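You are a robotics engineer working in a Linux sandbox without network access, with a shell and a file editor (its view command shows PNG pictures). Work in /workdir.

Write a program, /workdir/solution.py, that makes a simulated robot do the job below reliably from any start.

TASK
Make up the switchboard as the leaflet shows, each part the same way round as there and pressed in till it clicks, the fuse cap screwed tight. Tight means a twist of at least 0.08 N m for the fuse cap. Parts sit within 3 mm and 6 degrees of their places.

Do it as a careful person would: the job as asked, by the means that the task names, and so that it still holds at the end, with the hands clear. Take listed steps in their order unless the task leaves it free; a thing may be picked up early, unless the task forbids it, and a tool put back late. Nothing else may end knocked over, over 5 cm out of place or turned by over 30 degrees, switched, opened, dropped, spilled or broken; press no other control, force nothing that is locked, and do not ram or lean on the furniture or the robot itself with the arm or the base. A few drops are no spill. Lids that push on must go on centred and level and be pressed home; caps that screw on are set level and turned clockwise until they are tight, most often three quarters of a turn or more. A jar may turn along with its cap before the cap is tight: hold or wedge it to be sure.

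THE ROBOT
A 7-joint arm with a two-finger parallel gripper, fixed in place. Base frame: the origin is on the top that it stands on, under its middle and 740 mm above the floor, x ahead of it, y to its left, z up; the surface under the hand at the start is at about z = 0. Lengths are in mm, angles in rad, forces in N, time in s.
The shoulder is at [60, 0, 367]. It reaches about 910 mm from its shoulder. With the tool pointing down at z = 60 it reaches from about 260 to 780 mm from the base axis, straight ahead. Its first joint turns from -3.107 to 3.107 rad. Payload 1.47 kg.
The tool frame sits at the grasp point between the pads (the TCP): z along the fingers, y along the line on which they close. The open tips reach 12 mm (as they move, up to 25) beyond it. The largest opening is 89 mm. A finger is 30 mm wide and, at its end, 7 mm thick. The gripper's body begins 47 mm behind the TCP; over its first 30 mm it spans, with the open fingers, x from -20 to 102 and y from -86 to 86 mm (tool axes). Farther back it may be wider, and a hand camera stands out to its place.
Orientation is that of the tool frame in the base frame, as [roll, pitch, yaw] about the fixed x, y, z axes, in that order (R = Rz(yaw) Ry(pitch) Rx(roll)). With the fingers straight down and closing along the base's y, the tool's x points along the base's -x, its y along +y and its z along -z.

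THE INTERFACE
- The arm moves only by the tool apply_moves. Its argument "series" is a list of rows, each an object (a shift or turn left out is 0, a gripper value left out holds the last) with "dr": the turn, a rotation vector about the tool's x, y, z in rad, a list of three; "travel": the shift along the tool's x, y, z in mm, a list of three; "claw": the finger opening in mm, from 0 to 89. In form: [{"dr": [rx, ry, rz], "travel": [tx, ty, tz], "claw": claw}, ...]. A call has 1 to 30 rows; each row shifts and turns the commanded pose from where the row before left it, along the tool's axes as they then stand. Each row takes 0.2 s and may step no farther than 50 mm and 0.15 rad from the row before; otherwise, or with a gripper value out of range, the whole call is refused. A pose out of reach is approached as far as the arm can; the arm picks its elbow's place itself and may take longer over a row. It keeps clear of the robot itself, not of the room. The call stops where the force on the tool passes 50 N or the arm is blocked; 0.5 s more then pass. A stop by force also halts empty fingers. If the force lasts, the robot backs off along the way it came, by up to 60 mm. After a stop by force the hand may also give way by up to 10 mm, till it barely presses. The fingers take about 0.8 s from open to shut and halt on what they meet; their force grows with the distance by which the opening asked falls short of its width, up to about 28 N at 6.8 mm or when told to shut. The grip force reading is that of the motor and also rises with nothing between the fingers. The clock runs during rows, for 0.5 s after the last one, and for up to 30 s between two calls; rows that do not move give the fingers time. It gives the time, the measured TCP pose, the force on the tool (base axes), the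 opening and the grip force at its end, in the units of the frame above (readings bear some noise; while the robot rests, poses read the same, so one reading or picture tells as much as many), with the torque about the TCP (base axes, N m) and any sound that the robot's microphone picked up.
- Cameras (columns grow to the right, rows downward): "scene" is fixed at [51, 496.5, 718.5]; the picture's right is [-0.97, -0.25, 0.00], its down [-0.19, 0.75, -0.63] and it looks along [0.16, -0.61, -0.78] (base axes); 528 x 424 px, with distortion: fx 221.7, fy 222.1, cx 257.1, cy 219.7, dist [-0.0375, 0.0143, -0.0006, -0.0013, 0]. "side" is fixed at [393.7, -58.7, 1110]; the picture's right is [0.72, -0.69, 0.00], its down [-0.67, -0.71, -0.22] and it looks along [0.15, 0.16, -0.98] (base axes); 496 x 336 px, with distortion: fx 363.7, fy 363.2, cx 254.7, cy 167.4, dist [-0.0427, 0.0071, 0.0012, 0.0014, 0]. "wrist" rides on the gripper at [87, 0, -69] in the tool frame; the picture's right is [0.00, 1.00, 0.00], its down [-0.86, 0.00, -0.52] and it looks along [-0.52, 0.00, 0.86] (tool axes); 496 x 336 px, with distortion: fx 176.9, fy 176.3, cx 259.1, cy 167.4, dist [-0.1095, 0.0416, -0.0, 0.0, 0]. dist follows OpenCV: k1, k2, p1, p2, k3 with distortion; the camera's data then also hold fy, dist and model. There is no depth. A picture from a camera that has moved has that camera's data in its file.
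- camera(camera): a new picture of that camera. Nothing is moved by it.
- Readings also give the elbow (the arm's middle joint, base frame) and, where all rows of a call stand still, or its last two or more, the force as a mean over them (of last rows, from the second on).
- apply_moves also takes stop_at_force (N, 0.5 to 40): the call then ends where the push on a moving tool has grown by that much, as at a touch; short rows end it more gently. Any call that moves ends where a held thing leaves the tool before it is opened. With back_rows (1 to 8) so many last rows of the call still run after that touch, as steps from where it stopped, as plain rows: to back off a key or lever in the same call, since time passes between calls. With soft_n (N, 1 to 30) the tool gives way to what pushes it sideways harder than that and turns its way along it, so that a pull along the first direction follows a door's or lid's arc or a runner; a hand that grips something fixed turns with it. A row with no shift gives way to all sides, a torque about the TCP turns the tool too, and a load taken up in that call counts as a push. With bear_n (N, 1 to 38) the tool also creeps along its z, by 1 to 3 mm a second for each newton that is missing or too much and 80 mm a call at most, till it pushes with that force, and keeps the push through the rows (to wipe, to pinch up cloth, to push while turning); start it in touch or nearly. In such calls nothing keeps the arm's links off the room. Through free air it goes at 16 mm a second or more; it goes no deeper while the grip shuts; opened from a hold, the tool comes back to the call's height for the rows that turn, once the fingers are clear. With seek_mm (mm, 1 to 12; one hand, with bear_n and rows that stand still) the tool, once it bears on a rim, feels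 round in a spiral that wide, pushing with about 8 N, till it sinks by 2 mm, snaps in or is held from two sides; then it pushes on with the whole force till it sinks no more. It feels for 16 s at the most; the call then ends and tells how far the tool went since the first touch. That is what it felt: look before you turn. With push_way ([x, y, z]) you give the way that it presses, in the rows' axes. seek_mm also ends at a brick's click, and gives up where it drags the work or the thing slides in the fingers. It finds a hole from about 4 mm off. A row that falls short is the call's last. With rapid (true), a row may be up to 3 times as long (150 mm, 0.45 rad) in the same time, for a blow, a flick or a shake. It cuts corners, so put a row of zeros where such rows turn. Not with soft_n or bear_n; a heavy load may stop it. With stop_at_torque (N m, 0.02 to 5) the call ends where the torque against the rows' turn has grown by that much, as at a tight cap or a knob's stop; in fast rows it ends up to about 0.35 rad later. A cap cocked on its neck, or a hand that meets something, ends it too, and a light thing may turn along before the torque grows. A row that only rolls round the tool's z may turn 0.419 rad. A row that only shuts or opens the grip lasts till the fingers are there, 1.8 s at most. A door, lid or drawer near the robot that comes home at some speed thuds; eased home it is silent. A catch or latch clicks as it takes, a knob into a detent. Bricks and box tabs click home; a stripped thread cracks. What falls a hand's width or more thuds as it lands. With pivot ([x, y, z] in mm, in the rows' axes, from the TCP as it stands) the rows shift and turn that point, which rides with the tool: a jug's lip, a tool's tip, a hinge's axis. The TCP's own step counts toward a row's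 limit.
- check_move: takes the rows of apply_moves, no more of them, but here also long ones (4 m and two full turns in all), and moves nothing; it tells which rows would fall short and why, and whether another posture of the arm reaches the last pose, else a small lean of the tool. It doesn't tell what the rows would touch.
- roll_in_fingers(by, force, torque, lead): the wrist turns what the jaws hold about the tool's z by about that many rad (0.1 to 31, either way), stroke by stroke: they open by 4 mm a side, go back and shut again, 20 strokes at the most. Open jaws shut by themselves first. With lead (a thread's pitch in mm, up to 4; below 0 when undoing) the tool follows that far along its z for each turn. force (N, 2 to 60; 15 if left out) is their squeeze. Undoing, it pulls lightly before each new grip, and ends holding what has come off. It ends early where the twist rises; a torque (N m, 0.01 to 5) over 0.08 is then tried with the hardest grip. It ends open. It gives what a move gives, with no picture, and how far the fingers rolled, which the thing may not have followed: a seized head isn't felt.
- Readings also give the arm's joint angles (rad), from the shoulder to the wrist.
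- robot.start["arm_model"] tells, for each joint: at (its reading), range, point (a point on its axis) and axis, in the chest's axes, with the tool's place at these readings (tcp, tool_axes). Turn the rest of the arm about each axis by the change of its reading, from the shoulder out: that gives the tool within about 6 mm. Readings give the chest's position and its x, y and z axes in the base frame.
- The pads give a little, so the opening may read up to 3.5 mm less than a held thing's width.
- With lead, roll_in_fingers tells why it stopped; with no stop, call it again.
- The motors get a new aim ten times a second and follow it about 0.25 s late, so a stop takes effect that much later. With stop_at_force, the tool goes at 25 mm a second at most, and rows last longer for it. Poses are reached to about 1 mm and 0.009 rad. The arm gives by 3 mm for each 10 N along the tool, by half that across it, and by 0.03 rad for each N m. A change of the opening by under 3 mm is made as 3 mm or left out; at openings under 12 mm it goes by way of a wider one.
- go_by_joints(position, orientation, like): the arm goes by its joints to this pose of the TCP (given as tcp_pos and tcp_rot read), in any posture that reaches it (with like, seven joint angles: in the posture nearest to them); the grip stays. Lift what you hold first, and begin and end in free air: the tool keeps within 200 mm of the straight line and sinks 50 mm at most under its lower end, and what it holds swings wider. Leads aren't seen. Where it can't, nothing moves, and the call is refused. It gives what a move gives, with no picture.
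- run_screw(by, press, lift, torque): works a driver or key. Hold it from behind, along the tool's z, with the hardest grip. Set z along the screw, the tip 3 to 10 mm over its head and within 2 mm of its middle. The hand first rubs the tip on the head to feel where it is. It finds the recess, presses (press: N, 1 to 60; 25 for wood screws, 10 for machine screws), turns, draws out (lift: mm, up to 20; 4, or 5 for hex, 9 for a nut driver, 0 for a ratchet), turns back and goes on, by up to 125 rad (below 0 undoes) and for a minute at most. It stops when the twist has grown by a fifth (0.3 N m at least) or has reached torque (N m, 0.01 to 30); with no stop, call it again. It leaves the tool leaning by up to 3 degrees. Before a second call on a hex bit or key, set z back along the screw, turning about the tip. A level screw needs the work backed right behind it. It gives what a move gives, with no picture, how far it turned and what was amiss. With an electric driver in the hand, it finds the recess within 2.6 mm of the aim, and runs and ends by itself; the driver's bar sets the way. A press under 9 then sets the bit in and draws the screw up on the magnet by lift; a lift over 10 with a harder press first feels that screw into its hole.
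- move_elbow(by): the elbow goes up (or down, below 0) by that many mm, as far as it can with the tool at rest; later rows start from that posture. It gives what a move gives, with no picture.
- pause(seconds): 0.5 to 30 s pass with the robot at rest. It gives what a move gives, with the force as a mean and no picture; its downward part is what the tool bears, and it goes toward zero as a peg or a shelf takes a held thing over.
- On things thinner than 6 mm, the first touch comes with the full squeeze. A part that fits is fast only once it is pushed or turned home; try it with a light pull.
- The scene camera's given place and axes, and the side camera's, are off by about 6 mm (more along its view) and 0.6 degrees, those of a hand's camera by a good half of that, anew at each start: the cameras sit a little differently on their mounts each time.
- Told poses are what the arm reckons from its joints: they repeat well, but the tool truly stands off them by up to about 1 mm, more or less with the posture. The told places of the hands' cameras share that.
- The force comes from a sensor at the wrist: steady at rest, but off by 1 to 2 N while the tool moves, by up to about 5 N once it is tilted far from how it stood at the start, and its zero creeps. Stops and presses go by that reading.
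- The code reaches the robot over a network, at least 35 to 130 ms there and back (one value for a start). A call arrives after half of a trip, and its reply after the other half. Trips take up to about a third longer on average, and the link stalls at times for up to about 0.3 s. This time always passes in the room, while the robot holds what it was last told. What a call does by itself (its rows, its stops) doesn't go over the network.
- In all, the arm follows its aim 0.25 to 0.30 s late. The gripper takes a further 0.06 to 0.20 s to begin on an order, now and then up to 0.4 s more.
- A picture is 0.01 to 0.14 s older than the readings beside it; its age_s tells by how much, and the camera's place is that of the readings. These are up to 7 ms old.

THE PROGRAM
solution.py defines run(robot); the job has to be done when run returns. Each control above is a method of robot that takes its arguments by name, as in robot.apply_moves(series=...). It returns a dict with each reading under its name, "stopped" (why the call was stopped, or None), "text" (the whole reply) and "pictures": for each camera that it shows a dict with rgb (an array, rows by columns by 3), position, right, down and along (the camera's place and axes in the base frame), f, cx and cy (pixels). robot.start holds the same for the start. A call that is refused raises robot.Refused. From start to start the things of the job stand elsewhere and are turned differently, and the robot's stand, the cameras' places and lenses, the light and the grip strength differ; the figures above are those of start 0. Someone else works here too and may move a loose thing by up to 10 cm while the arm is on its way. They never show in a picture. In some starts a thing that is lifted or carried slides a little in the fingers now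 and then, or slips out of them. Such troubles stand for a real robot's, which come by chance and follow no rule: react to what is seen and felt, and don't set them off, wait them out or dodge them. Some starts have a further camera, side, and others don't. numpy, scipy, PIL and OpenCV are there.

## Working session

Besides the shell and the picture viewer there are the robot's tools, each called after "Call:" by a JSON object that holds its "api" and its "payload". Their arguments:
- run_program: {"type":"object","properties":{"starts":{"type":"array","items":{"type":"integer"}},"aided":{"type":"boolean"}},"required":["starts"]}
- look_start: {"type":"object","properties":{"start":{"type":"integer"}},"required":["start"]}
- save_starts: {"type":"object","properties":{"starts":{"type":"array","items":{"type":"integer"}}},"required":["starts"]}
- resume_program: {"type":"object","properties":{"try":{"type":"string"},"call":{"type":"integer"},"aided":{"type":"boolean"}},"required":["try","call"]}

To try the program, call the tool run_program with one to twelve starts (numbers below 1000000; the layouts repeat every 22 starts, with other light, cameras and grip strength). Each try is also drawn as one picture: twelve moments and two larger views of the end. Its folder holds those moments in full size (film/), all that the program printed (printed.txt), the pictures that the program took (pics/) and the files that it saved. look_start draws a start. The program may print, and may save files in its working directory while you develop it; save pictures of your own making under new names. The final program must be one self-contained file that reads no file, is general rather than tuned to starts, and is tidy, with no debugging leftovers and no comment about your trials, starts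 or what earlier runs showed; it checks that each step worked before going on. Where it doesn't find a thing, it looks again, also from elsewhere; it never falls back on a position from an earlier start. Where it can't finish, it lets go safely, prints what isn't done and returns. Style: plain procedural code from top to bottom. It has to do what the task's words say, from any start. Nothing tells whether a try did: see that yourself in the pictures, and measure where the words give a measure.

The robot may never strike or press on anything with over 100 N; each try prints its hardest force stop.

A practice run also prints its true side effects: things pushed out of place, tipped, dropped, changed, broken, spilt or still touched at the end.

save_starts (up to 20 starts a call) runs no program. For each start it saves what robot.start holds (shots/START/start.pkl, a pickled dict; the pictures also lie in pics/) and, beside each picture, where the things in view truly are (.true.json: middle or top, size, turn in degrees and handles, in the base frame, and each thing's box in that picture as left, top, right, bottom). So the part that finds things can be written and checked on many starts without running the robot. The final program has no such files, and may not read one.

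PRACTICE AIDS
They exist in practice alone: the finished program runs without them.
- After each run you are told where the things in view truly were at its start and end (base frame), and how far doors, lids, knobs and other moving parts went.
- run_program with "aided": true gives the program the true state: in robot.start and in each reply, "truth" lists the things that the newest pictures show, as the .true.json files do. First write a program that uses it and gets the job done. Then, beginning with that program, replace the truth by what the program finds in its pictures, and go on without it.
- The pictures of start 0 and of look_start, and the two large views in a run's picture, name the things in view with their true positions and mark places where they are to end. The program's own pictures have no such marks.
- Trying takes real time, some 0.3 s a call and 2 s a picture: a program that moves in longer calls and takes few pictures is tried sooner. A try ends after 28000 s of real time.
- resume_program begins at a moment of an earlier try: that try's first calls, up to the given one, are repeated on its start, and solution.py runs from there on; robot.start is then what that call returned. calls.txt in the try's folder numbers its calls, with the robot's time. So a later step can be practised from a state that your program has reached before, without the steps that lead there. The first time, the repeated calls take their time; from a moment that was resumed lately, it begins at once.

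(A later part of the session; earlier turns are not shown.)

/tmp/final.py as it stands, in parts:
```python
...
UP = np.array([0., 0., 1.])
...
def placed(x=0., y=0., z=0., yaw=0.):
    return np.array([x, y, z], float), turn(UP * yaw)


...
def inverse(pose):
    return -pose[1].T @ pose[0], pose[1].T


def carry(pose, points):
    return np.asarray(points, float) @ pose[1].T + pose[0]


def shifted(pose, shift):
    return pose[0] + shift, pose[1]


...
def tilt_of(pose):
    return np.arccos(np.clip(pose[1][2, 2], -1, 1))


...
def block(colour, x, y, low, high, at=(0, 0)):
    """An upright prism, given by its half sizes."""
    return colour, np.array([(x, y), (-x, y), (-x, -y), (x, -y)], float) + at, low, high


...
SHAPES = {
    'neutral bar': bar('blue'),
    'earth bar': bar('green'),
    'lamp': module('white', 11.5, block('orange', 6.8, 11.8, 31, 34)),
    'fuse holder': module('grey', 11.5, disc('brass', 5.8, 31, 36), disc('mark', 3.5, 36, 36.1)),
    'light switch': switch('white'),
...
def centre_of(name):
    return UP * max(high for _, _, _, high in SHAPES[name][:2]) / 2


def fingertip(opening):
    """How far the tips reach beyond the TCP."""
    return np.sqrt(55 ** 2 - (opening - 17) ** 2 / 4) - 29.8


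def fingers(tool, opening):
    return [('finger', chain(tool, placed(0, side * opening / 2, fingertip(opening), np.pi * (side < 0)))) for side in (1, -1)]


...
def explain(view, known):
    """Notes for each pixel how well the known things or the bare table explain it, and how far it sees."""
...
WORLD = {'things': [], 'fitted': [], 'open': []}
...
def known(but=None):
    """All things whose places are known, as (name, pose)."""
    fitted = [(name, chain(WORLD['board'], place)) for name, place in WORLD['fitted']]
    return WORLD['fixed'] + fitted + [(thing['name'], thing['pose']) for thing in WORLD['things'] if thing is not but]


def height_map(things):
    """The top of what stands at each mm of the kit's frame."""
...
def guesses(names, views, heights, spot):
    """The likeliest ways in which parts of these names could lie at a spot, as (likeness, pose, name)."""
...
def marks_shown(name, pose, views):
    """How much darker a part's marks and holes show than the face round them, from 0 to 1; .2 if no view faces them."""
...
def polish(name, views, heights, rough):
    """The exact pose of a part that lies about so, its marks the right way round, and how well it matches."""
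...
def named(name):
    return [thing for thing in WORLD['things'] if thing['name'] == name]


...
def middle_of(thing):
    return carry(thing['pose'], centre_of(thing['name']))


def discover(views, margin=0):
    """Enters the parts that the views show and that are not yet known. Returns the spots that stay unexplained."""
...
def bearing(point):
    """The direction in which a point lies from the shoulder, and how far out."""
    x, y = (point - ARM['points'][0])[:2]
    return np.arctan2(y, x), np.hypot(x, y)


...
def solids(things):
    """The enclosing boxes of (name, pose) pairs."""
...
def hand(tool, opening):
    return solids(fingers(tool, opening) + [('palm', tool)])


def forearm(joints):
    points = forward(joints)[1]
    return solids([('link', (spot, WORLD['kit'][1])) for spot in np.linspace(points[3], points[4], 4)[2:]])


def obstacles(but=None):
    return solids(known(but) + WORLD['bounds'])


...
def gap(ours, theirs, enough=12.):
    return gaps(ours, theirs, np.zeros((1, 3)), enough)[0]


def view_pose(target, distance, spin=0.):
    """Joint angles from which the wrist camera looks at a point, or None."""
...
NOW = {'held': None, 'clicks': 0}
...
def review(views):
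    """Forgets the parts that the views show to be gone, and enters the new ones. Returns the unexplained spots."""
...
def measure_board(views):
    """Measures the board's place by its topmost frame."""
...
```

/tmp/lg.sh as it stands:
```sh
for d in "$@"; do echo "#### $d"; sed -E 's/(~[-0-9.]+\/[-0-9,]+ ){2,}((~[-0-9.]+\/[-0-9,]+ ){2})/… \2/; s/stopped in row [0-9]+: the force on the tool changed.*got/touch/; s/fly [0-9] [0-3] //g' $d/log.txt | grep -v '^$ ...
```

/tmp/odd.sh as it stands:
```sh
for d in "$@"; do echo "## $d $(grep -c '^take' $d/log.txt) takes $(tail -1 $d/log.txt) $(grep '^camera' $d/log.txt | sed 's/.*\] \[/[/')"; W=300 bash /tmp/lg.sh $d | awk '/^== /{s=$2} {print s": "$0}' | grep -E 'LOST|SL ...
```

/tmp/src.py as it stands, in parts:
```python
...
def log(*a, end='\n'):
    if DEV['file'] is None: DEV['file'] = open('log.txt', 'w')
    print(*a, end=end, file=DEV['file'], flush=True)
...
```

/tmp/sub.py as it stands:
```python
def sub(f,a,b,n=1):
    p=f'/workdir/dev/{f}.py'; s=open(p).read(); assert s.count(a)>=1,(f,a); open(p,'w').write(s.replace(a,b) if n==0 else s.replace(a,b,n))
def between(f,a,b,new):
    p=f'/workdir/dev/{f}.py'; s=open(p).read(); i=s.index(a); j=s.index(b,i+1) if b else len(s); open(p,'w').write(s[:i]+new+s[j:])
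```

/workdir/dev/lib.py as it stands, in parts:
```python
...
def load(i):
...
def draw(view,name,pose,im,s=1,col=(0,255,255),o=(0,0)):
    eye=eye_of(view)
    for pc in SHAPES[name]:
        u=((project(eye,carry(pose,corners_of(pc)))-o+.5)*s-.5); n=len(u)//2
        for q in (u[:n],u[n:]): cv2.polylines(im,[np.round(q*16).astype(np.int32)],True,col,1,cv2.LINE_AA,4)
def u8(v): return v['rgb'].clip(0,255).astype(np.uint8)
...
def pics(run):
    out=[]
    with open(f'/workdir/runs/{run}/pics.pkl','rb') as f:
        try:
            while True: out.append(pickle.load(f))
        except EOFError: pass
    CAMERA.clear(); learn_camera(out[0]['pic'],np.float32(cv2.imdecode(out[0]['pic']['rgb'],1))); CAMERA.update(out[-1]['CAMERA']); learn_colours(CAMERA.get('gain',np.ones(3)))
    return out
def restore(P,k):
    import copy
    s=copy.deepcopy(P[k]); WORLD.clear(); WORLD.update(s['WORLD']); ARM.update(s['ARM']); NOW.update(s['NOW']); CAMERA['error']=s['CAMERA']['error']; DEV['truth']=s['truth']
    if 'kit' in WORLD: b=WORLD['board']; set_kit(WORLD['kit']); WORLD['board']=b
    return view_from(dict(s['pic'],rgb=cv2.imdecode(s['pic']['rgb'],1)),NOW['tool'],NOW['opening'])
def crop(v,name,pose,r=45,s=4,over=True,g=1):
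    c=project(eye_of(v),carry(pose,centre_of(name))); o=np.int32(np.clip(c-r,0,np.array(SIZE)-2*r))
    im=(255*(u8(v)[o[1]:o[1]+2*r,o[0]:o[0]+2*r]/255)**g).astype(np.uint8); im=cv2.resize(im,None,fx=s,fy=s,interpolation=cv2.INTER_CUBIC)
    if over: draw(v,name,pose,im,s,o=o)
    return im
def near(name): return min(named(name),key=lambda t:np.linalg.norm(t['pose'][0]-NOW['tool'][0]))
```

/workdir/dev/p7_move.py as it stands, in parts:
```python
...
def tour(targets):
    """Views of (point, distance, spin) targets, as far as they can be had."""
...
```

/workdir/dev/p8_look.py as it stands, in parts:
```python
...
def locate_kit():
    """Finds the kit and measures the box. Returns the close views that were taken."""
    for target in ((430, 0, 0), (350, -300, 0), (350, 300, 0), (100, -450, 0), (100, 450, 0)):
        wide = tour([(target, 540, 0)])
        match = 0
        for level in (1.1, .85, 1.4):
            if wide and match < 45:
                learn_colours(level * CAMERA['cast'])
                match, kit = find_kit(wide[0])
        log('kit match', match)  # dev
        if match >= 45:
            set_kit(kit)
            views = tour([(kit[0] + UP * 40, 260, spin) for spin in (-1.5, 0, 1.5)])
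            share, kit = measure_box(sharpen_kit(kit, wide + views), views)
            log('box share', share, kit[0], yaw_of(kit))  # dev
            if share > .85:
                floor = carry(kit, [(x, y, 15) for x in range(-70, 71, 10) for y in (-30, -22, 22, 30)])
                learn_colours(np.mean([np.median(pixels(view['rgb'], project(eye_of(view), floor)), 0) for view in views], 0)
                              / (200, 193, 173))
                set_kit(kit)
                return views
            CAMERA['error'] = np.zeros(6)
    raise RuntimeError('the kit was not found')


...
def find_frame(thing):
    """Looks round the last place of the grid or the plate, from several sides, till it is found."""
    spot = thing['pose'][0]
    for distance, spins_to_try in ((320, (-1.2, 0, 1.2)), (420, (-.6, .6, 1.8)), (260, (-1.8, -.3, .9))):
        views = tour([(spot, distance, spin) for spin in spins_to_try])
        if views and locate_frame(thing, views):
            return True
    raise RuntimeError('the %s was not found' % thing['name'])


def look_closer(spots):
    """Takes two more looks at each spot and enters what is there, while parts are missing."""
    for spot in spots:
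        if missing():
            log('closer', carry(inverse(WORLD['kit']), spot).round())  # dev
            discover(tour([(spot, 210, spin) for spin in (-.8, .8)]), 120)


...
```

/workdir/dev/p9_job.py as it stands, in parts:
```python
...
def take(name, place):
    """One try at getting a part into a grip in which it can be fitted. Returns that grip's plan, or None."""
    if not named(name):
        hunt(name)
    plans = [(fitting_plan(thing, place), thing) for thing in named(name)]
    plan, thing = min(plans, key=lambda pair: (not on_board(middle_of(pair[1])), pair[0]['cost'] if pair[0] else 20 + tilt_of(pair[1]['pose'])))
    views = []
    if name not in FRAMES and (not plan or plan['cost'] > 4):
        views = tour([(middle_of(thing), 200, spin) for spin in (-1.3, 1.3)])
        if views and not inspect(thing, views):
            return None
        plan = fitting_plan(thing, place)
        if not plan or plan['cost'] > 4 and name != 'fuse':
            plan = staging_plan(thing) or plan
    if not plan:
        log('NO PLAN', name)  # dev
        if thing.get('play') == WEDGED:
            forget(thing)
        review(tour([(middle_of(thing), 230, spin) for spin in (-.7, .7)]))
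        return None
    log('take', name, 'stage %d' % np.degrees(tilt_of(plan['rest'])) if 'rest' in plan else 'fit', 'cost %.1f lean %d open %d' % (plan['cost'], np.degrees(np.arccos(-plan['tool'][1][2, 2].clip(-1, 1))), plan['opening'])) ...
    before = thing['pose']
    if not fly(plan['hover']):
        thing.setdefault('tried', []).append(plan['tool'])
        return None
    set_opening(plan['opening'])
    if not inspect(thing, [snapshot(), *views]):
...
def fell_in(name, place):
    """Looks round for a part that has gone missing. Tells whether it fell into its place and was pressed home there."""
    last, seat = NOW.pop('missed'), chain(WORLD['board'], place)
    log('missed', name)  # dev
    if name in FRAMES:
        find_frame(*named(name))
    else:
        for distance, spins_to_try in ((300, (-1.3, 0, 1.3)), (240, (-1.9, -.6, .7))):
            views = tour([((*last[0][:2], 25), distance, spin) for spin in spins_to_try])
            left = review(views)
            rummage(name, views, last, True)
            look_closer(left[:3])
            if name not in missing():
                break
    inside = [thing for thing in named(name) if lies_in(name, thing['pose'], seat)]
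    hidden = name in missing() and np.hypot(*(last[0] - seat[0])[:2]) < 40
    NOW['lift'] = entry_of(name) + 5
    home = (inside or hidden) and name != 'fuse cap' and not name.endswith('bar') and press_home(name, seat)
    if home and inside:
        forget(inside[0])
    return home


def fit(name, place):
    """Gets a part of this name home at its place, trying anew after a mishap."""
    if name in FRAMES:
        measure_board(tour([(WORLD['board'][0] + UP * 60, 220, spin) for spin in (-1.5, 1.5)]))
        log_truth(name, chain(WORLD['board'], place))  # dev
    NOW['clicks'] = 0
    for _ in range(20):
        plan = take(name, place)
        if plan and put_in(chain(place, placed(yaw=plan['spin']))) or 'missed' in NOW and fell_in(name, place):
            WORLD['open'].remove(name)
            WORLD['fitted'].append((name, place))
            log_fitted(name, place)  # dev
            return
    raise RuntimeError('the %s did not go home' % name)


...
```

```bash
cd /workdir; C=170 bash /tmp/odd.sh runs/035_* | grep -v 'thumb lift 1\.'; W=240 bash /tmp/lg.sh runs/035_start122 | awk '/^== 18/{p=1} p' | head -50
```

```text
## runs/035_start122 20 takes END t=1246 real 1970 [1.08 1.1  1.13] 19
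6: #27 inspect light switch {}
18: NO PLAN fuse cap
18: #62 #63 NO PLAN fuse cap
18: #64 #65 NO PLAN fuse cap
18: #66 #67 NO PLAN fuse cap
18: #68 #69 NO PLAN fuse cap
18: #70 #71 NO PLAN fuse cap
18: #72 #73 NO PLAN fuse cap
18: #74 #75 NO PLAN fuse cap
18: #76 #77 NO PLAN fuse cap
18: #78 #79 NO PLAN fuse cap
18: #80 #81 NO PLAN fuse cap
18: #82 #83 NO PLAN fuse cap
18: #84 #85 NO PLAN fuse cap
18: #86 #87 NO PLAN fuse cap
18: #88 #89 NO PLAN fuse cap
18: #90 #91 NO PLAN fuse cap
18: #92 #93 NO PLAN fuse cap
18: #94 #95 NO PLAN fuse cap
18: #96 #97 NO PLAN fuse cap
18: #98 #99 NO PLAN fuse cap
   width grasp True [-0.1 -0.  -0.8] 0.0 of 45.0
## runs/035_start128 26 takes END t=1199 real 1888 [1.11 1.08 1.02] 19
## runs/035_start90 25 takes END t=1104 real 1783 
: closer [-70. 172.  19.]
## runs/035_start91 27 takes END t=1224 real 1948 [1.13 1.06 1.01] 19
## runs/035_start92 24 takes END t=1109 real 1774 
: closer [ 363. -158.    7.]
2: #21 grip 0.80 0.80 SLID [-0.8 -0.3  2.1] [ 0. -3.  0.] floor -1.5 probe 2.3 True thumb 0.9 … ~3.4/-6,2,21 ~2.6/-7,1,23 click
11: #43 inspect socket {}
## runs/035_start93 24 takes END t=1283 real 2097 [0.9  0.91 0.92] 19
2: #19 grip 0.57 0.57 SLID [-0.3  0.6 -0.4] [0. 1. 0.] floor -1.5 probe 5.1 True seek 4.4 [ 0.8 -3.2] floor -1.5 probe 4.2 True seek 0.7 [ 1.4 -0.9] thumb 1.1 … ~3.5/-6,2
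9: #40 #41 inspect fan regulator {}
18:     moved 5.8 3.6° t0
   width grasp True [ 0.3 -1.1  0.3] 0.0 of 45.0
## runs/035_start94 23 takes END t=1093 real 1767 [0.92 0.94 0.98] 19
4: #22 inspect fuse holder {}
## runs/035_start95 26 takes END t=1130 real 1799 [1.14 1.08 1.08] 19
4: grasp False [-0.  -0.1  4.6] 54.7 of 45.0
4: grasp False [ 1.2 -0.8  5.2] 54.7 of 45.0
18:     moved 4.2 4.3° t0
## runs/035_start96 26 takes END t=1167 real 1818 [0.9  0.86 0.83] 19
1: #19 inspect earth bar {}
## runs/035_start97 28 takes END t=1267 real 2016 [1.02 0.98 0.96] 19
0: #13 inspect neutral bar {}
2: [stop: stopped in row 3: the held thing left the tool; the commanded pose is now the measured one] LOST grid 29.7 [-256.  127.   69.]
10: fly 2 -1 #61 grip -0.15 0.56 SLID [-3.3  0.5  5.8] [ 0. -9. -0.] set down [ 0.3 -0.3 12.7] touch
   width grasp True [-0.2  0.2 -0.3] 0.0 of 12.0
## runs/035_start98 27 takes END t=1237 real 1944 [1.15 1.1  1.07] 19
2: #19 grip 0.57 0.57 SLID [-0.9  1.3 -0.5] [-0.  1.  0.] floor -1.5 probe 5.5 True seek 2.1 [ 0.2 -1.7] thumb 1.2 … ~3.8/-5,1,22 ~3.0/-6,1,23 click
4: grasp False [ 2.  -0.5  3. ] 62.0 of 45.0
## runs/035_start99 33 takes END t=1474 real 2171 [0.88 0.93 0.96] 19
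6: grasp False [-0.1 -0.7  4.7] 55.2 of 45.0
7: #37 grip -0.13 0.63 SLID [ 2.8 -0.6  8.1] [-0.  5.  1.] set down [ 1.  -1.1  7.3] touch
14:     moved 10.0 18.9° t84
18:     moved 18.4 180.0° t179
18:     moved 5.9 4.8° t0
   width grasp True [ 0.  -0.2 -0.1] 50.0 of 45.0
   width grasp True [-0.4  0.3 -0. ] 49.5 of 45.0
== 18 fuse cap t=1028.9 real 1703
NO PLAN fuse cap
#62 #63 NO PLAN fuse cap
#64 #65 NO PLAN fuse cap
#66 #67 NO PLAN fuse cap
#68 #69 NO PLAN fuse cap
#70 #71 NO PLAN fuse cap
#72 #73 NO PLAN fuse cap
#74 #75 NO PLAN fuse cap
#76 #77 NO PLAN fuse cap
#78 #79 NO PLAN fuse cap
#80 #81 NO PLAN fuse cap
#82 #83 NO PLAN fuse cap
#84 #85 NO PLAN fuse cap
#86 #87 NO PLAN fuse cap
#88 #89 NO PLAN fuse cap
#90 #91 NO PLAN fuse cap
#92 #93 NO PLAN fuse cap
#94 #95 NO PLAN fuse cap
#96 #97 NO PLAN fuse cap
#98 #99 NO PLAN fuse cap
#100 #101 
END t=1246 real 1970
```

```bash
cd /workdir/dev; export OMP_NUM_THREADS=1 OPENBLAS_NUM_THREADS=1; cat > c11.py <<'E'
from lib import *
from PIL import Image
P=pics('035_start122'); ims=[]
v=restore(P,62); th=named('fuse cap')[0]; print(th['pose'][0],carry(inverse(WORLD['kit']),middle_of(th)),np.degrees(tilt_of(th['pose'])),th['pose'][1][:,2],th['options'].keys(),bearing(middle_of(th)))
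print([(n,round(float(gap(solids([('fuse cap',th['pose'])]),solids([(n,p)]),100)),1)) for n,p in known(th)+WORLD['bounds'] if gap(solids([('fuse cap',th['pose'])]),solids([(n,p)]),100)<100])
for k in (62,63,10,11):
    v=restore(P,k); im=u8(v).copy(); draw(v,'fuse cap',th['pose'],im); draw(v,'stand',placed(),im,col=(255,255,0)); ims.append(cv2.resize(im,None,fx=1.4,fy=1.4,interpolation=cv2.INTER_CUBIC))
Image.fromarray(np.vstack([np.hstack(ims[k:k+2]) for k in (0,2)])).save('/tmp/a.png')
E
python3 c11.py; cd ..; python3 - <<'E'
import json,glob
f=sorted(glob.glob('shots/0/pics/*side*.true.json')+glob.glob('shots/0/*side*.true.json'))[0]
T=json.load(open(f)); T=T if isinstance(T,list) else T.get('things',T)
for t in T:
    if any(k in t['name'] for k in ('lamp','holder','charger','bar','bell')): print(t)
E
```

```text
[ 130.64876583 -135.71889326   17.94055221] [ 228.90817212 -127.99513349    8.94080083] 179.99978823143323 [ 1.06511959e-06  3.53917337e-06 -1.00000000e+00] dict_keys(['fuse cap']) (np.float64(-1.090842330411959), np.float64(153.00607441875178))
[('mat', 3.2), ('stand', 46.6), ('table', -0.1), ('box margin', 97.8)]
{'name': 'neutral bar', 'centre': [583.0, 331.0, 21.0], 'size': [60.0, 12.0, 18.0], 'yaw': 57.0, 'tilt': 0, 'foot_top_z': [12.0, 30.0], 'box': [212, 108, 218, 126]}
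{'name': 'earth bar', 'centre': [399.0, 385.0, 21.0], 'size': [60.0, 12.0, 18.0], 'yaw': -2.0, 'tilt': 0, 'foot_top_z': [12.0, 30.0], 'box': [151, 135, 169, 151]}
{'name': 'indicator lamp', 'centre': [219.0, 219.0, 29.0], 'size': [23.0, 45.0, 34.0], 'yaw': 0.0, 'tilt': 0, 'foot_top_z': [12.0, 46.0], 'box': [140, 213, 157, 230]}
{'name': 'fuse holder', 'centre': [655.0, 219.0, 30.0], 'size': [23.0, 45.0, 36.0], 'yaw': 0.0, 'tilt': 0, 'foot_top_z': [12.0, 48.0], 'box': [248, 116, 263, 133]}
{'name': 'bell push', 'centre': [761.0, 219.0, 30.0], 'size': [23.0, 45.0, 36.0], 'yaw': 0.0, 'tilt': 0, 'foot_top_z': [12.0, 48.0], 'box': [272, 94, 288, 111]}
{'name': 'charger module', 'centre': [451.0, 43.0, 16.0], 'size': [46.0, 45.0, 32.0], 'yaw': -43.0, 'tilt': 0, 'foot_top_z': [0.0, 32.0]}
```

View /tmp/a.png

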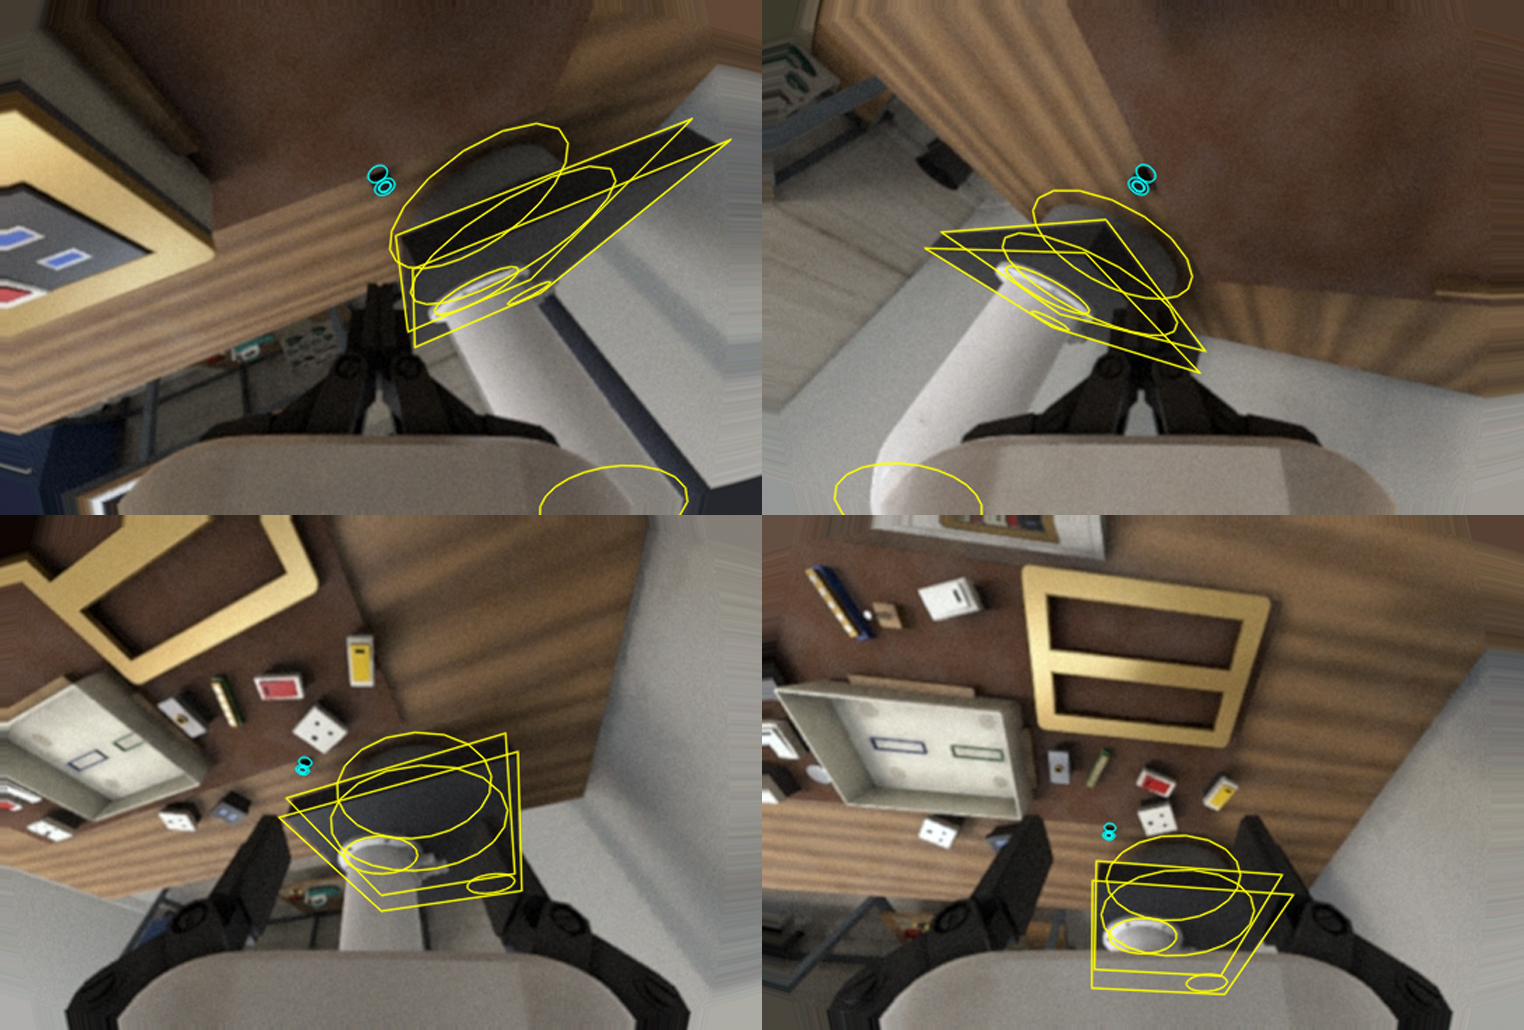

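```bash
cd /workdir; for d in runs/*_start{12,34,56,78}; do [ -f $d/log.txt ] || continue; echo $d $(grep -o 'fuse cap [-0-9,]* t[0-9]*' $d/log.txt | head -1); W=150 bash /tmp/lg.sh $d | awk '/^== 18/{p=1} p' | head -14; done; grep -o 'fuse cap [-0-9,]* t[0-9]*' runs/035_start122/log.txt; cd dev;  export OMP_NUM_THREADS=1 OPENBLAS_NUM_THREADS=1; cat > c11.py <<'E'
from lib import *
from PIL import Image
P=pics('035_start122'); ims=[]
v=restore(P,62); th=named('fuse cap')[0]
for k in (62,63,10,11):
    v=restore(P,k); ims.append(crop(v,'fuse cap',th['pose'],25,7,over=False,g=.6))
Image.fromarray(np.hstack(ims)).save('/tmp/a.png')
vs=[restore(P,k) for k in (62,63)]; th=named('fuse cap')[0]
for v in vs: explain(v,known(th))
H=height_map(known(th))
for m,p,n in guesses(['fuse cap'],vs,H,middle_of(th)): 
    q,s=polish(n,vs,H,p); print(round(m),np.degrees(tilt_of(p)).round(),np.degrees(tilt_of(q)).round(),round(s,2),marks_shown(n,q,vs),carry(q,centre_of(n)).round())
print([view_pose(middle_of(th),200,s) is not None for s in (-1.3,1.3)])
E
python3 c11.py
```

```text
runs/019_start34
runs/022_start34 fuse cap 229,-128 t0
== 18 fuse cap t=904.4 real 2062
#86 #87 inspect fuse cap {'fuse cap': 1.73}
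    moved 0.3 4.9° t0
take fuse cap stage 0 cost 5.2 lean 36 open 46
refused [-1.18  0.13 -0.02  2.62 -0.08  0.99 -1.35] [-1.03  0.18  0.    2.72 -0.05  0.88 -0.02] it found no way there; nothing moved
refused [-1.08  0.15 -0.03  2.67 -0.06  0.93 -0.69] [-1.03  0.18  0.    2.72 -0.05  0.88 -0.02] it found no way there; nothing moved
refused [-1.03  0.17 -0.04  2.7  -0.04  0.9  -0.36] [-1.03  0.18  0.    2.72 -0.05  0.88 -0.02] it found no way there; nothing moved
refused [-1.    0.18 -0.04  2.71 -0.04  0.89 -0.19] [-1.03  0.18  0.    2.72 -0.05  0.88 -0.02] it found no way there; nothing moved
END t=925 real 2088
runs/024_start34 fuse cap 229,-128 t0
runs/025_start56 fuse cap 229,-128 t0
runs/033_start78 fuse cap 228,-128 t0
== 18 fuse cap t=1151.5 real 1752
take fuse cap stage 0 cost 5.2 lean 36 open 46
refused [-0.87  0.02 -0.04  2.58  0.01  0.54 -0.93] [-1.05  0.18  0.    2.72 -0.03  0.88 -0.01] it found no way there; nothing moved
refused [-0.88  0.1  -0.1   2.65  0.    0.7  -0.48] [-1.05  0.18  0.    2.72 -0.03  0.88 -0.01] it found no way there; nothing moved
refused [-0.88  0.14 -0.13  2.69  0.    0.79 -0.26] [-1.05  0.18  0.    2.72 -0.03  0.88 -0.01] it found no way there; nothing moved
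refused [-0.87  0.16 -0.15  2.7   0.    0.84 -0.14] [-1.05  0.18  0.    2.72 -0.03  0.88 -0.01] it found no way there; nothing moved
#90 inspect fuse cap {'fuse cap': 1.76}
    moved 0.3 3.1° t0
grasp True [1.2 0.4 0.7] 18.0 of 18.8
[out of reach, approached as far as the arm can: row 2 (row 2: the arm would meet the robot] #91 grip 0.78 0.82  [ 0.4 -0.1 -1.9] [0. 2. 0.] set down 
#92 inspect fuse cap {'fuse cap': 1.81}
    moved 1.7 6.8° t0
take fuse cap fit cost -0.2 lean 0 open 46
#93 inspect fuse cap {'fuse cap': 1.74}
fuse cap 228,-127 t179
530 46.0 136.0 0.57 0.2 [ 130. -136.   13.]
495 94.0 90.0 0.51 0.2 [ 130. -136.    9.]
487 3.0 0.0 0.79 0.2 [ 131. -136.    9.]
[False, False]
```

View /tmp/a.png

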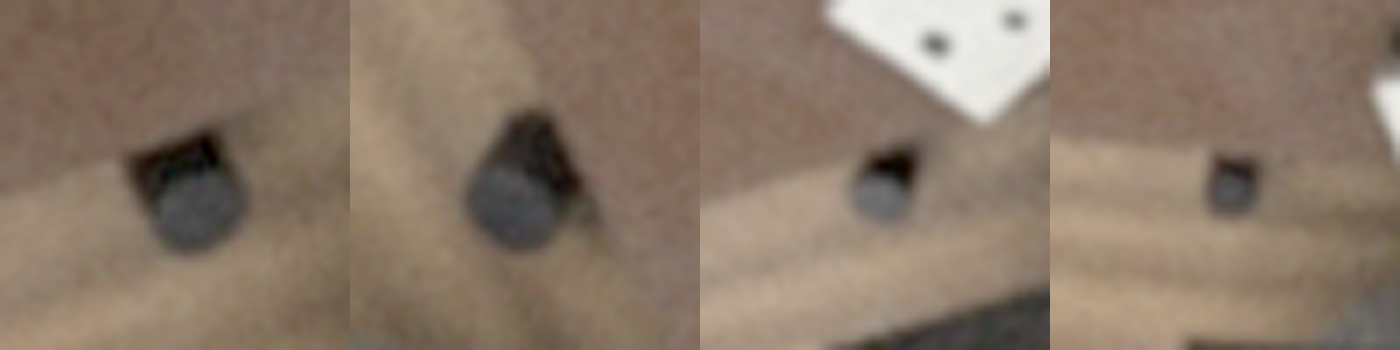

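```bash
cd /workdir; python3 - <<'E'
exec(open('/tmp/sub.py').read())
sub('p9_job',"""        views = tour([(middle_of(thing), 200, spin) for spin in (-1.3, 1.3)])
""","""        views = look_at(middle_of(thing), 200, (-1.3, 1.3)) or look_at(middle_of(thing), 230, (-.7, .7))
""")
sub('p9_job',"review(tour([(middle_of(thing), 230, spin) for spin in (-.7, .7)]))","review(look_at(middle_of(thing), 230, (-.7, .7)))")
sub('p9_job',"views = tour([((*last[0][:2], 25), distance, spin) for spin in spins_to_try])","views = look_at((*last[0][:2], 25), distance, spins_to_try)")
sub('p9_job',"measure_board(tour([(WORLD['board'][0] + UP * 60, 220, spin) for spin in (-1.5, 1.5)]))","measure_board(look_at(WORLD['board'][0] + UP * 60, 220, (-1.5, 1.5)))")
sub('p8_look',"views = tour([(kit[0] + UP * 40, 260, spin) for spin in (-1.5, 0, 1.5)])","views = look_at(kit[0] + UP * 40, 260, (-1.5, 0, 1.5))")
sub('p8_look',"views = tour([(spot, distance, spin) for spin in spins_to_try])","views = look_at(spot, distance, spins_to_try)")
sub('p8_look',"discover(tour([(spot, 210, spin) for spin in (-.8, .8)]), 120)","discover(look_at(spot, 210, (-.8, .8)), 120)")
open('/workdir/dev/p7_move.py','a').write('''

def look_at(target, distance, spins_to_try):
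    """Views of one point from several sides."""
    return tour([(target, distance, spin) for spin in spins_to_try])
''')
E
tail -12 dev/p7_move.py; for s in 95 98 99; do W=200 bash /tmp/lg.sh runs/035_start$s | grep -B3 -A5 'grasp False'; done
```

```text
    """Views of (point, distance, spin) targets, as far as they can be had."""
    views = []
    for target, distance, spin in targets:
        joints = view_pose(np.array(target, float), distance, spin)
        if joints is not None and (fly if 'kit' in WORLD else swing)(joints):
            views.append(snapshot())
    return views


def look_at(target, distance, spins_to_try):
    """Views of one point from several sides."""
    return tour([(target, distance, spin) for spin in spins_to_try])
take fuse holder fit cost 0.4 lean 0 open 55
#22 inspect fuse holder {'fuse holder': 1.72}
    moved 1.0 0.2° t0
grasp False [-0.  -0.1  4.6] 54.7 of 45.0
take fuse holder fit cost 0.5 lean 0 open 55
#23 inspect fuse holder {'fuse holder': 1.72}
    moved 1.5 0.1° t0
grasp False [ 1.2 -0.8  5.2] 54.7 of 45.0
take fuse holder fit cost 0.6 lean 0 open 55
#24 inspect fuse holder {'fuse holder': 1.62}
    moved 0.3 0.2° t0
grasp True [ 0.2  0.  -0.9] 44.9 of 45.0
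#25 grip 0.35 0.45  [-2.4  0.3  2.1] [ 0. -4.  0.] board 0.92 [-0.2  0.3] -0.01 floor 7.0 probe 17.4 False ~7.9/-0,0,2 ~5.4/0,-0,3 ~3.3/-1,0,7 no click
take fuse holder fit cost 0.2 lean 0 open 62
#27 inspect fuse holder {'fuse holder': 1.73}
    moved 1.4 0.3° t0
grasp False [ 2.  -0.5  3. ] 62.0 of 45.0
take fuse holder fit cost 0.4 lean 0 open 62
#28 inspect fuse holder {'fuse holder': 1.74}
    moved 0.2 0.4° t0
grasp True [-0.3  0.2 -0.1] 44.9 of 45.0
#29 grip 0.55 0.56  [-1.1  0.3 -0.5] [ 0. -2.  0.] board 0.82 [-0.2  0. ] -0.41 floor 6.0 probe 18.6 True … ~3.4/-1,1,2 ~1.1/-2,-1,6 no click
take light switch fit cost 0.3 lean 0 open 55
#31 inspect light switch {'light switch': 1.63, 'bell push': 1.58, 'power switch': 1.57}
    moved 0.3 0.3° t0
grasp False [-0.1 -0.7  4.7] 55.2 of 45.0
take light switch fit cost 0.6 lean 0 open 55
#32 inspect light switch {'light switch': 1.78, 'power switch': 1.66}
    moved 1.1 0.7° t0
grasp True [0.7 0.  0. ] 44.8 of 45.0
#33 grip 0.46 0.48  [-0.9  1.2 -0.2] [-1. -0. -0.] board 0.87 [1.  0.4] -0.05 floor 6.0 probe 21.2 True seek 14.3 [-0.  -0.3] ~6.1/-1,2,3 ~2.4/-1,2,3 ~1.7/-3,3,8 no click
```

```bash
cd /workdir/dev; export OMP_NUM_THREADS=1 OPENBLAS_NUM_THREADS=1; cat > c9.py <<'E'
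from lib import *
from PIL import Image
ims=[]
for run,ks,name in (('035_start95',(22,23,24),'fuse holder'),('035_start98',(27,28),'fuse holder'),('035_start99',(31,32),'light switch')):
  P=pics(run)
  for k in ks:
    v=restore(P,k); th=near(name); tool=shifted(NOW['tool'],NOW['tool'][1][:,2]*50); o=NOW['opening']
    K=inverse(WORLD['kit']); print(run,k,carry(K,tool[0]).round(1),(K[1]@tool[1]).round(2)[:,0].tolist(),'tips %.1f'%(tool[0][2]-fingertip(o)),carry(K,middle_of(th)).round(1),NOW['joints'].round(2))
    H=hand(tool,o)
    print('   ',[(n,round(float(gap(H,solids([(n,p)]),25)),1)) for n,p in known()+WORLD['bounds'] if gap(H,solids([(n,p)]),25)<25],'forearm',gap(forearm(NOW['joints']),obstacles(),100))
    ims.append(crop(v,name,th['pose'],90,2,g=.8))
ims.append(ims[-1]*0)
Image.fromarray(np.vstack([np.hstack(ims[k:k+4]) for k in (0,4)])).save('/tmp/a.png')
E
python3 c9.py
```

```text
035_start95 22 [166.3  -8.2  52.4] [-0.17, 0.99, -0.0] tips 30.5 [167.2 -12.8  28.1] [-0.44  0.74  0.02  1.65 -0.02  0.75 -1.36]
    [('box', 13.0), ('mat', 6.6), ('grid', 5.6), ('light switch', 3.9), ('fuse holder', 4.6), ('box margin', 4.0)] forearm 100.0
035_start95 23 [168.  -18.8  52.4] [0.16, -0.99, -0.0] tips 30.5 [167.6 -13.6  27.7] [-0.42  0.74 -0.02  1.66  0.03  0.74  1.73]
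    [('box', 13.8), ('mat', 6.8), ('grid', 6.8), ('light switch', 3.9), ('fuse holder', 4.4), ('box margin', 5.7)] forearm 100.0
035_start95 24 [166.2  -7.2  52.9] [0.16, -0.99, 0.01] tips 31.0 [167.1 -12.3  27.7] [-0.4   0.74 -0.02  1.65  0.01  0.75  1.77]
    [('box', 12.9), ('mat', 6.9), ('grid', 5.9), ('light switch', 4.0), ('fuse holder', 4.8), ('box margin', 3.9)] forearm 100.0
035_start98 27 [170.3   5.4  52.4] [1.0, -0.0, -0.0] tips 31.9 [165.5   5.3  27.9] [-0.32  0.53 -0.02  2.04  0.01  0.58  0.44]
    [('mat', 19.8), ('face plate', 6.9), ('charger', 6.4), ('fuse holder', 8.2), ('bell push', 23.3)] forearm 100.0
035_start98 28 [159.    5.2  52.9] [1.0, 0.01, 0.0] tips 32.4 [164.2   4.9  27.6] [-0.3   0.5  -0.02  2.09  0.01  0.56  0.44]
    [('mat', 18.8), ('face plate', 6.9), ('charger', 6.4), ('fuse holder', 7.9), ('box margin', 21.6)] forearm 100.0
035_start99 31 [-159.7    5.1   52.8] [1.0, -0.01, 0.0] tips 31.0 [-165.1    5.1   27.8] [-0.8  -0.05  0.09  2.94  0.01  0.25  0.86]
    [('mat', 19.0), ('fan regulator', 3.6), ('light switch', 5.1), ('box margin', 22.5)] forearm 58.146632054900735
035_start99 32 [-159.7    5.    52.6] [-1.0, 0.01, -0.0] tips 30.8 [-165.1    5.1   27.5] [-0.62 -0.04 -0.09  2.94 -0.02  0.25 -2.26]
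    [('mat', 18.8), ('fan regulator', 3.6), ('light switch', 5.1), ('box margin', 22.2)] forearm 59.34620977048512
```

View /tmp/a.png

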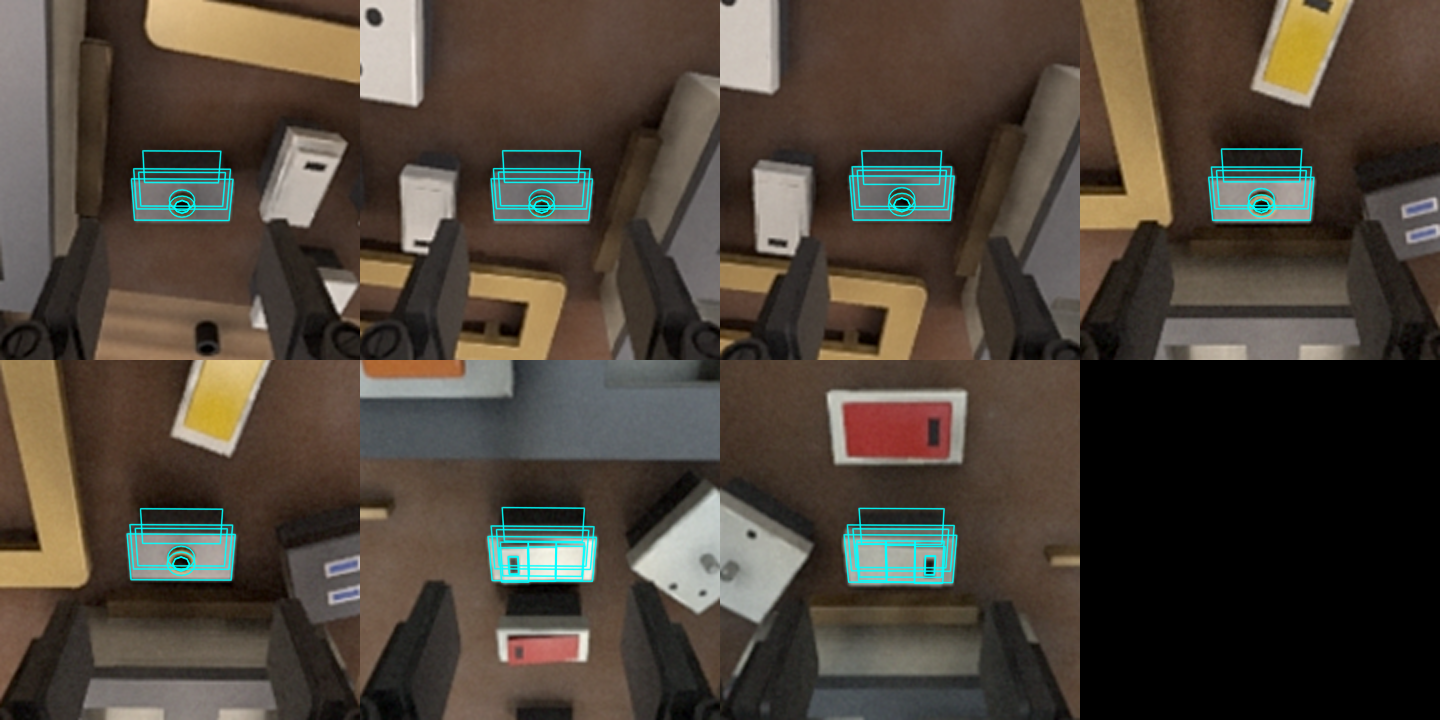

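```bash
cd /workdir/dev; export OMP_NUM_THREADS=1 OPENBLAS_NUM_THREADS=1; cat > c12.py <<'E'
from lib import *
import re
runs=sorted(r.split('/')[-1] for r in glob.glob('/workdir/runs/03[45]_*')+glob.glob('/workdir/runs/033_start8[026]')+glob.glob('/workdir/runs/033_start7[89]'))[int(sys.argv[1])::2]
def slab(h): 
    n='f%d'%h; SHAPES[n]=[block('black',13,3.5,-h-2,-h,(0,3.5))]; return n
for run in runs:
    L=open(f'/workdir/runs/{run}/log.txt').read()
    hits=re.findall(r'lean (\d+) open \d+\n(?:fly \d+ -?\d+ )?#(\d+) inspect ([a-z ]+) \{.+\n.*\ngrasp (True|False) \[(.*?)\]',L)
    P=[]
    with open(f'/workdir/runs/{run}/pics.pkl','rb') as f:
        try:
            while True: P.append(pickle.load(f))
        except EOFError: pass
    for lean,k,name,ok,off in hits:
        if int(lean)>0: continue
        s=P[int(k)]; WORLD.clear(); WORLD.update(s['WORLD']); NOW.update(s['NOW'])
        th=near(name); off=np.array(off.split(),float); tool=shifted(NOW['tool'],NOW['tool'][1][:,2]*50+off*(1,1,0)); o=NOW['opening']
        others=solids([kp for kp in known(th) if kp[0] not in ('mat',)])
        g=[gap(solids([(slab(h),p) for _,p in fingers(tool,o)]),others) for h in (0,6,12,18,24,30)]
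        if min(g)<7.5 or ok=='False': print('%.1f'%min(g),ok,run[-8:],k,name,o,np.round(g,1),off[2],flush=True)
E
(python3 c12.py 0 > /tmp/a.txt 2>&1 & sleep 1; python3 c12.py 1 > /tmp/b.txt 2>&1; wait); cat /tmp/a.txt /tmp/b.txt | sort -n | head -60
```

```text
2.5 False _start95 23 fuse holder 54.7 [ 2.5  2.5  2.5  5.   7.9 12. ] 5.2
2.7 False _start80 33 earth bar 69.5 [ 4.   2.7  2.7  4.5 10.4 12. ] 6.9
3.2 True _start91 23 lamp 50.8 [ 3.2  3.2  3.2  4.7  8.1 12. ] 0.8
3.5 False _start99 31 light switch 55.2 [ 3.5  3.5  3.5  5.9 11.9 12. ] 4.7
3.9 False _start80 36 earth bar 69.5 [ 4.   4.   3.9  4.1 10.1 12. ] 6.4
4.1 False _start95 22 fuse holder 54.7 [ 4.1  4.1  4.1  5.1  8.4 12. ] 4.6
4.1 True _start95 24 fuse holder 54.7 [ 4.1  4.2  4.2  5.8  9.1 12. ] -0.9
4.3 True _start99 32 light switch 55.2 [ 4.3  4.3  4.3  5.8 11.8 12. ] 0.0
5.5 True _start97 40 light switch 50.5 [ 5.5  5.5  5.6  5.6 11.  12. ] 0.1
5.8 False _start98 27 fuse holder 61.6 [ 5.8  7.5  7.5  7.5 12.  12. ] 3.0
6.0 True _start89 22 fuse holder 61.9 [ 6.   6.  11.9 12.  12.  12. ] 0.2
6.2 True _start93 35 bell push 62.0 [ 6.2  6.2 11.8 12.  12.  12. ] 0.5
6.3 True _start86 52 light switch 62.1 [ 6.3  6.3 11.7 12.  12.  12. ] 0.2
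6.3 True start122 33 light switch 62.1 [ 6.3  6.3  6.3  6.8 11.6 12. ] -0.5
6.4 True _start90 31 light switch 62.4 [ 6.4  6.7 12.  12.  12.  12. ] -0.1
6.4 True _start97 36 fuse holder 62.1 [ 6.4  8.6 12.  12.  12.  12. ] -0.1
6.4 True _start98 28 fuse holder 61.6 [ 6.4  6.4  6.4  7.  12.  12. ] -0.1
6.5 True _start82 129 fuse holder 62.0 [ 6.5  7.8 11.8 12.  12.  12. ] -0.1
6.5 True _start94 40 socket 61.6 [ 6.5  6.5  6.5  6.5 11.4 12. ] 1.1
6.6 True _start86 108 power switch 62.1 [ 6.6  6.6 11.8 12.  12.  12. ] 0.1
6.6 True _start94 34 bell push 61.6 [ 6.6  9.2 12.  12.  12.  12. ] 0.1
6.6 True _start96 31 fuse holder 61.7 [ 6.6  6.6 12.  12.  12.  12. ] 0.2
6.7 True _start79 45 light switch 61.6 [ 6.7  6.7 11.8 12.  12.  12. ] 0.0
6.7 True _start82 141 bell push 62.0 [ 6.7  8.3 12.  12.  12.  12. ] 0.3
6.7 True _start90 29 fuse holder 61.9 [ 6.7  6.9 12.  12.  12.  12. ] 0.2
6.7 True _start99 27 fuse holder 62.5 [ 6.7  9.  12.  12.  12.  12. ] -0.1
6.8 True _start88 26 fuse holder 62.1 [ 6.8  6.8 12.  12.  12.  12. ] -0.3
6.8 True _start91 27 light switch 62.4 [ 6.8  6.8 12.  12.  12.  12. ] -0.3
6.8 True _start95 12 neutral bar 22.3 [ 6.8  9.8 12.  12.  12.  12. ] 0.5
6.9 True _start86 60 light switch 40.0 [ 6.9  6.9  6.9  7.  12.  12. ] -0.3
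6.9 True _start95 32 bell push 61.7 [ 6.9  6.9 11.9 12.  12.  12. ] 0.2
7.0 True start128 45 bell push 61.5 [ 7.   8.2 12.  12.  12.  12. ] 0.0
7.1 True _start88 28 light switch 62.1 [ 7.1  8.8 11.9 12.  12.  12. ] 0.5
7.1 True start128 34 light switch 61.5 [ 7.1  9.1 12.  12.  12.  12. ] 0.4
7.2 True _start78 41 fuse holder 62.0 [ 7.2  7.6 12.  12.  12.  12. ] 0.3
7.2 True _start89 30 bell push 61.6 [ 7.2  7.2 11.7 12.  12.  12. ] 0.5
7.2 True _start90 37 bell push 61.9 [ 7.2  8.  12.  12.  12.  12. ] 0.0
7.2 True _start91 25 fuse holder 62.0 [ 7.2  7.2 12.  12.  12.  12. ] 0.1
7.2 True _start95 26 light switch 61.7 [ 7.2  8.9 12.  12.  12.  12. ] 1.2
7.2 True _start97 19 earth bar 28.9 [ 7.2  7.2  7.2  7.2  9.6 12. ] -0.6
7.2 True _start97 38 light switch 62.1 [ 7.2  8.  12.  12.  12.  12. ] -0.4
7.2 True _start99 29 light switch 61.5 [ 7.2  9.1 12.  12.  12.  12. ] 0.0
7.2 True start122 25 light switch 73.1 [ 7.2 12.  12.  12.  12.  12. ] 0.5
7.3 True _start79 59 bell push 61.6 [ 7.3  8.5 11.9 12.  12.  12. ] -0.0
7.3 True _start92 32 bell push 61.7 [ 7.3  7.3 11.7 12.  12.  12. ] 0.3
7.4 True _start86 49 fuse holder 61.4 [ 7.4  7.4 12.  12.  12.  12. ] 0.3
7.4 True _start94 28 light switch 61.6 [ 7.4  8.4 11.9 12.  12.  12. ] -0.3
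7.4 True _start97 49 bell push 61.6 [ 7.4  8.8 12.  12.  12.  12. ] 1.3
7.5 True _start89 24 light switch 61.9 [ 7.5  7.5 11.4 12.  12.  12. ] -0.2
```

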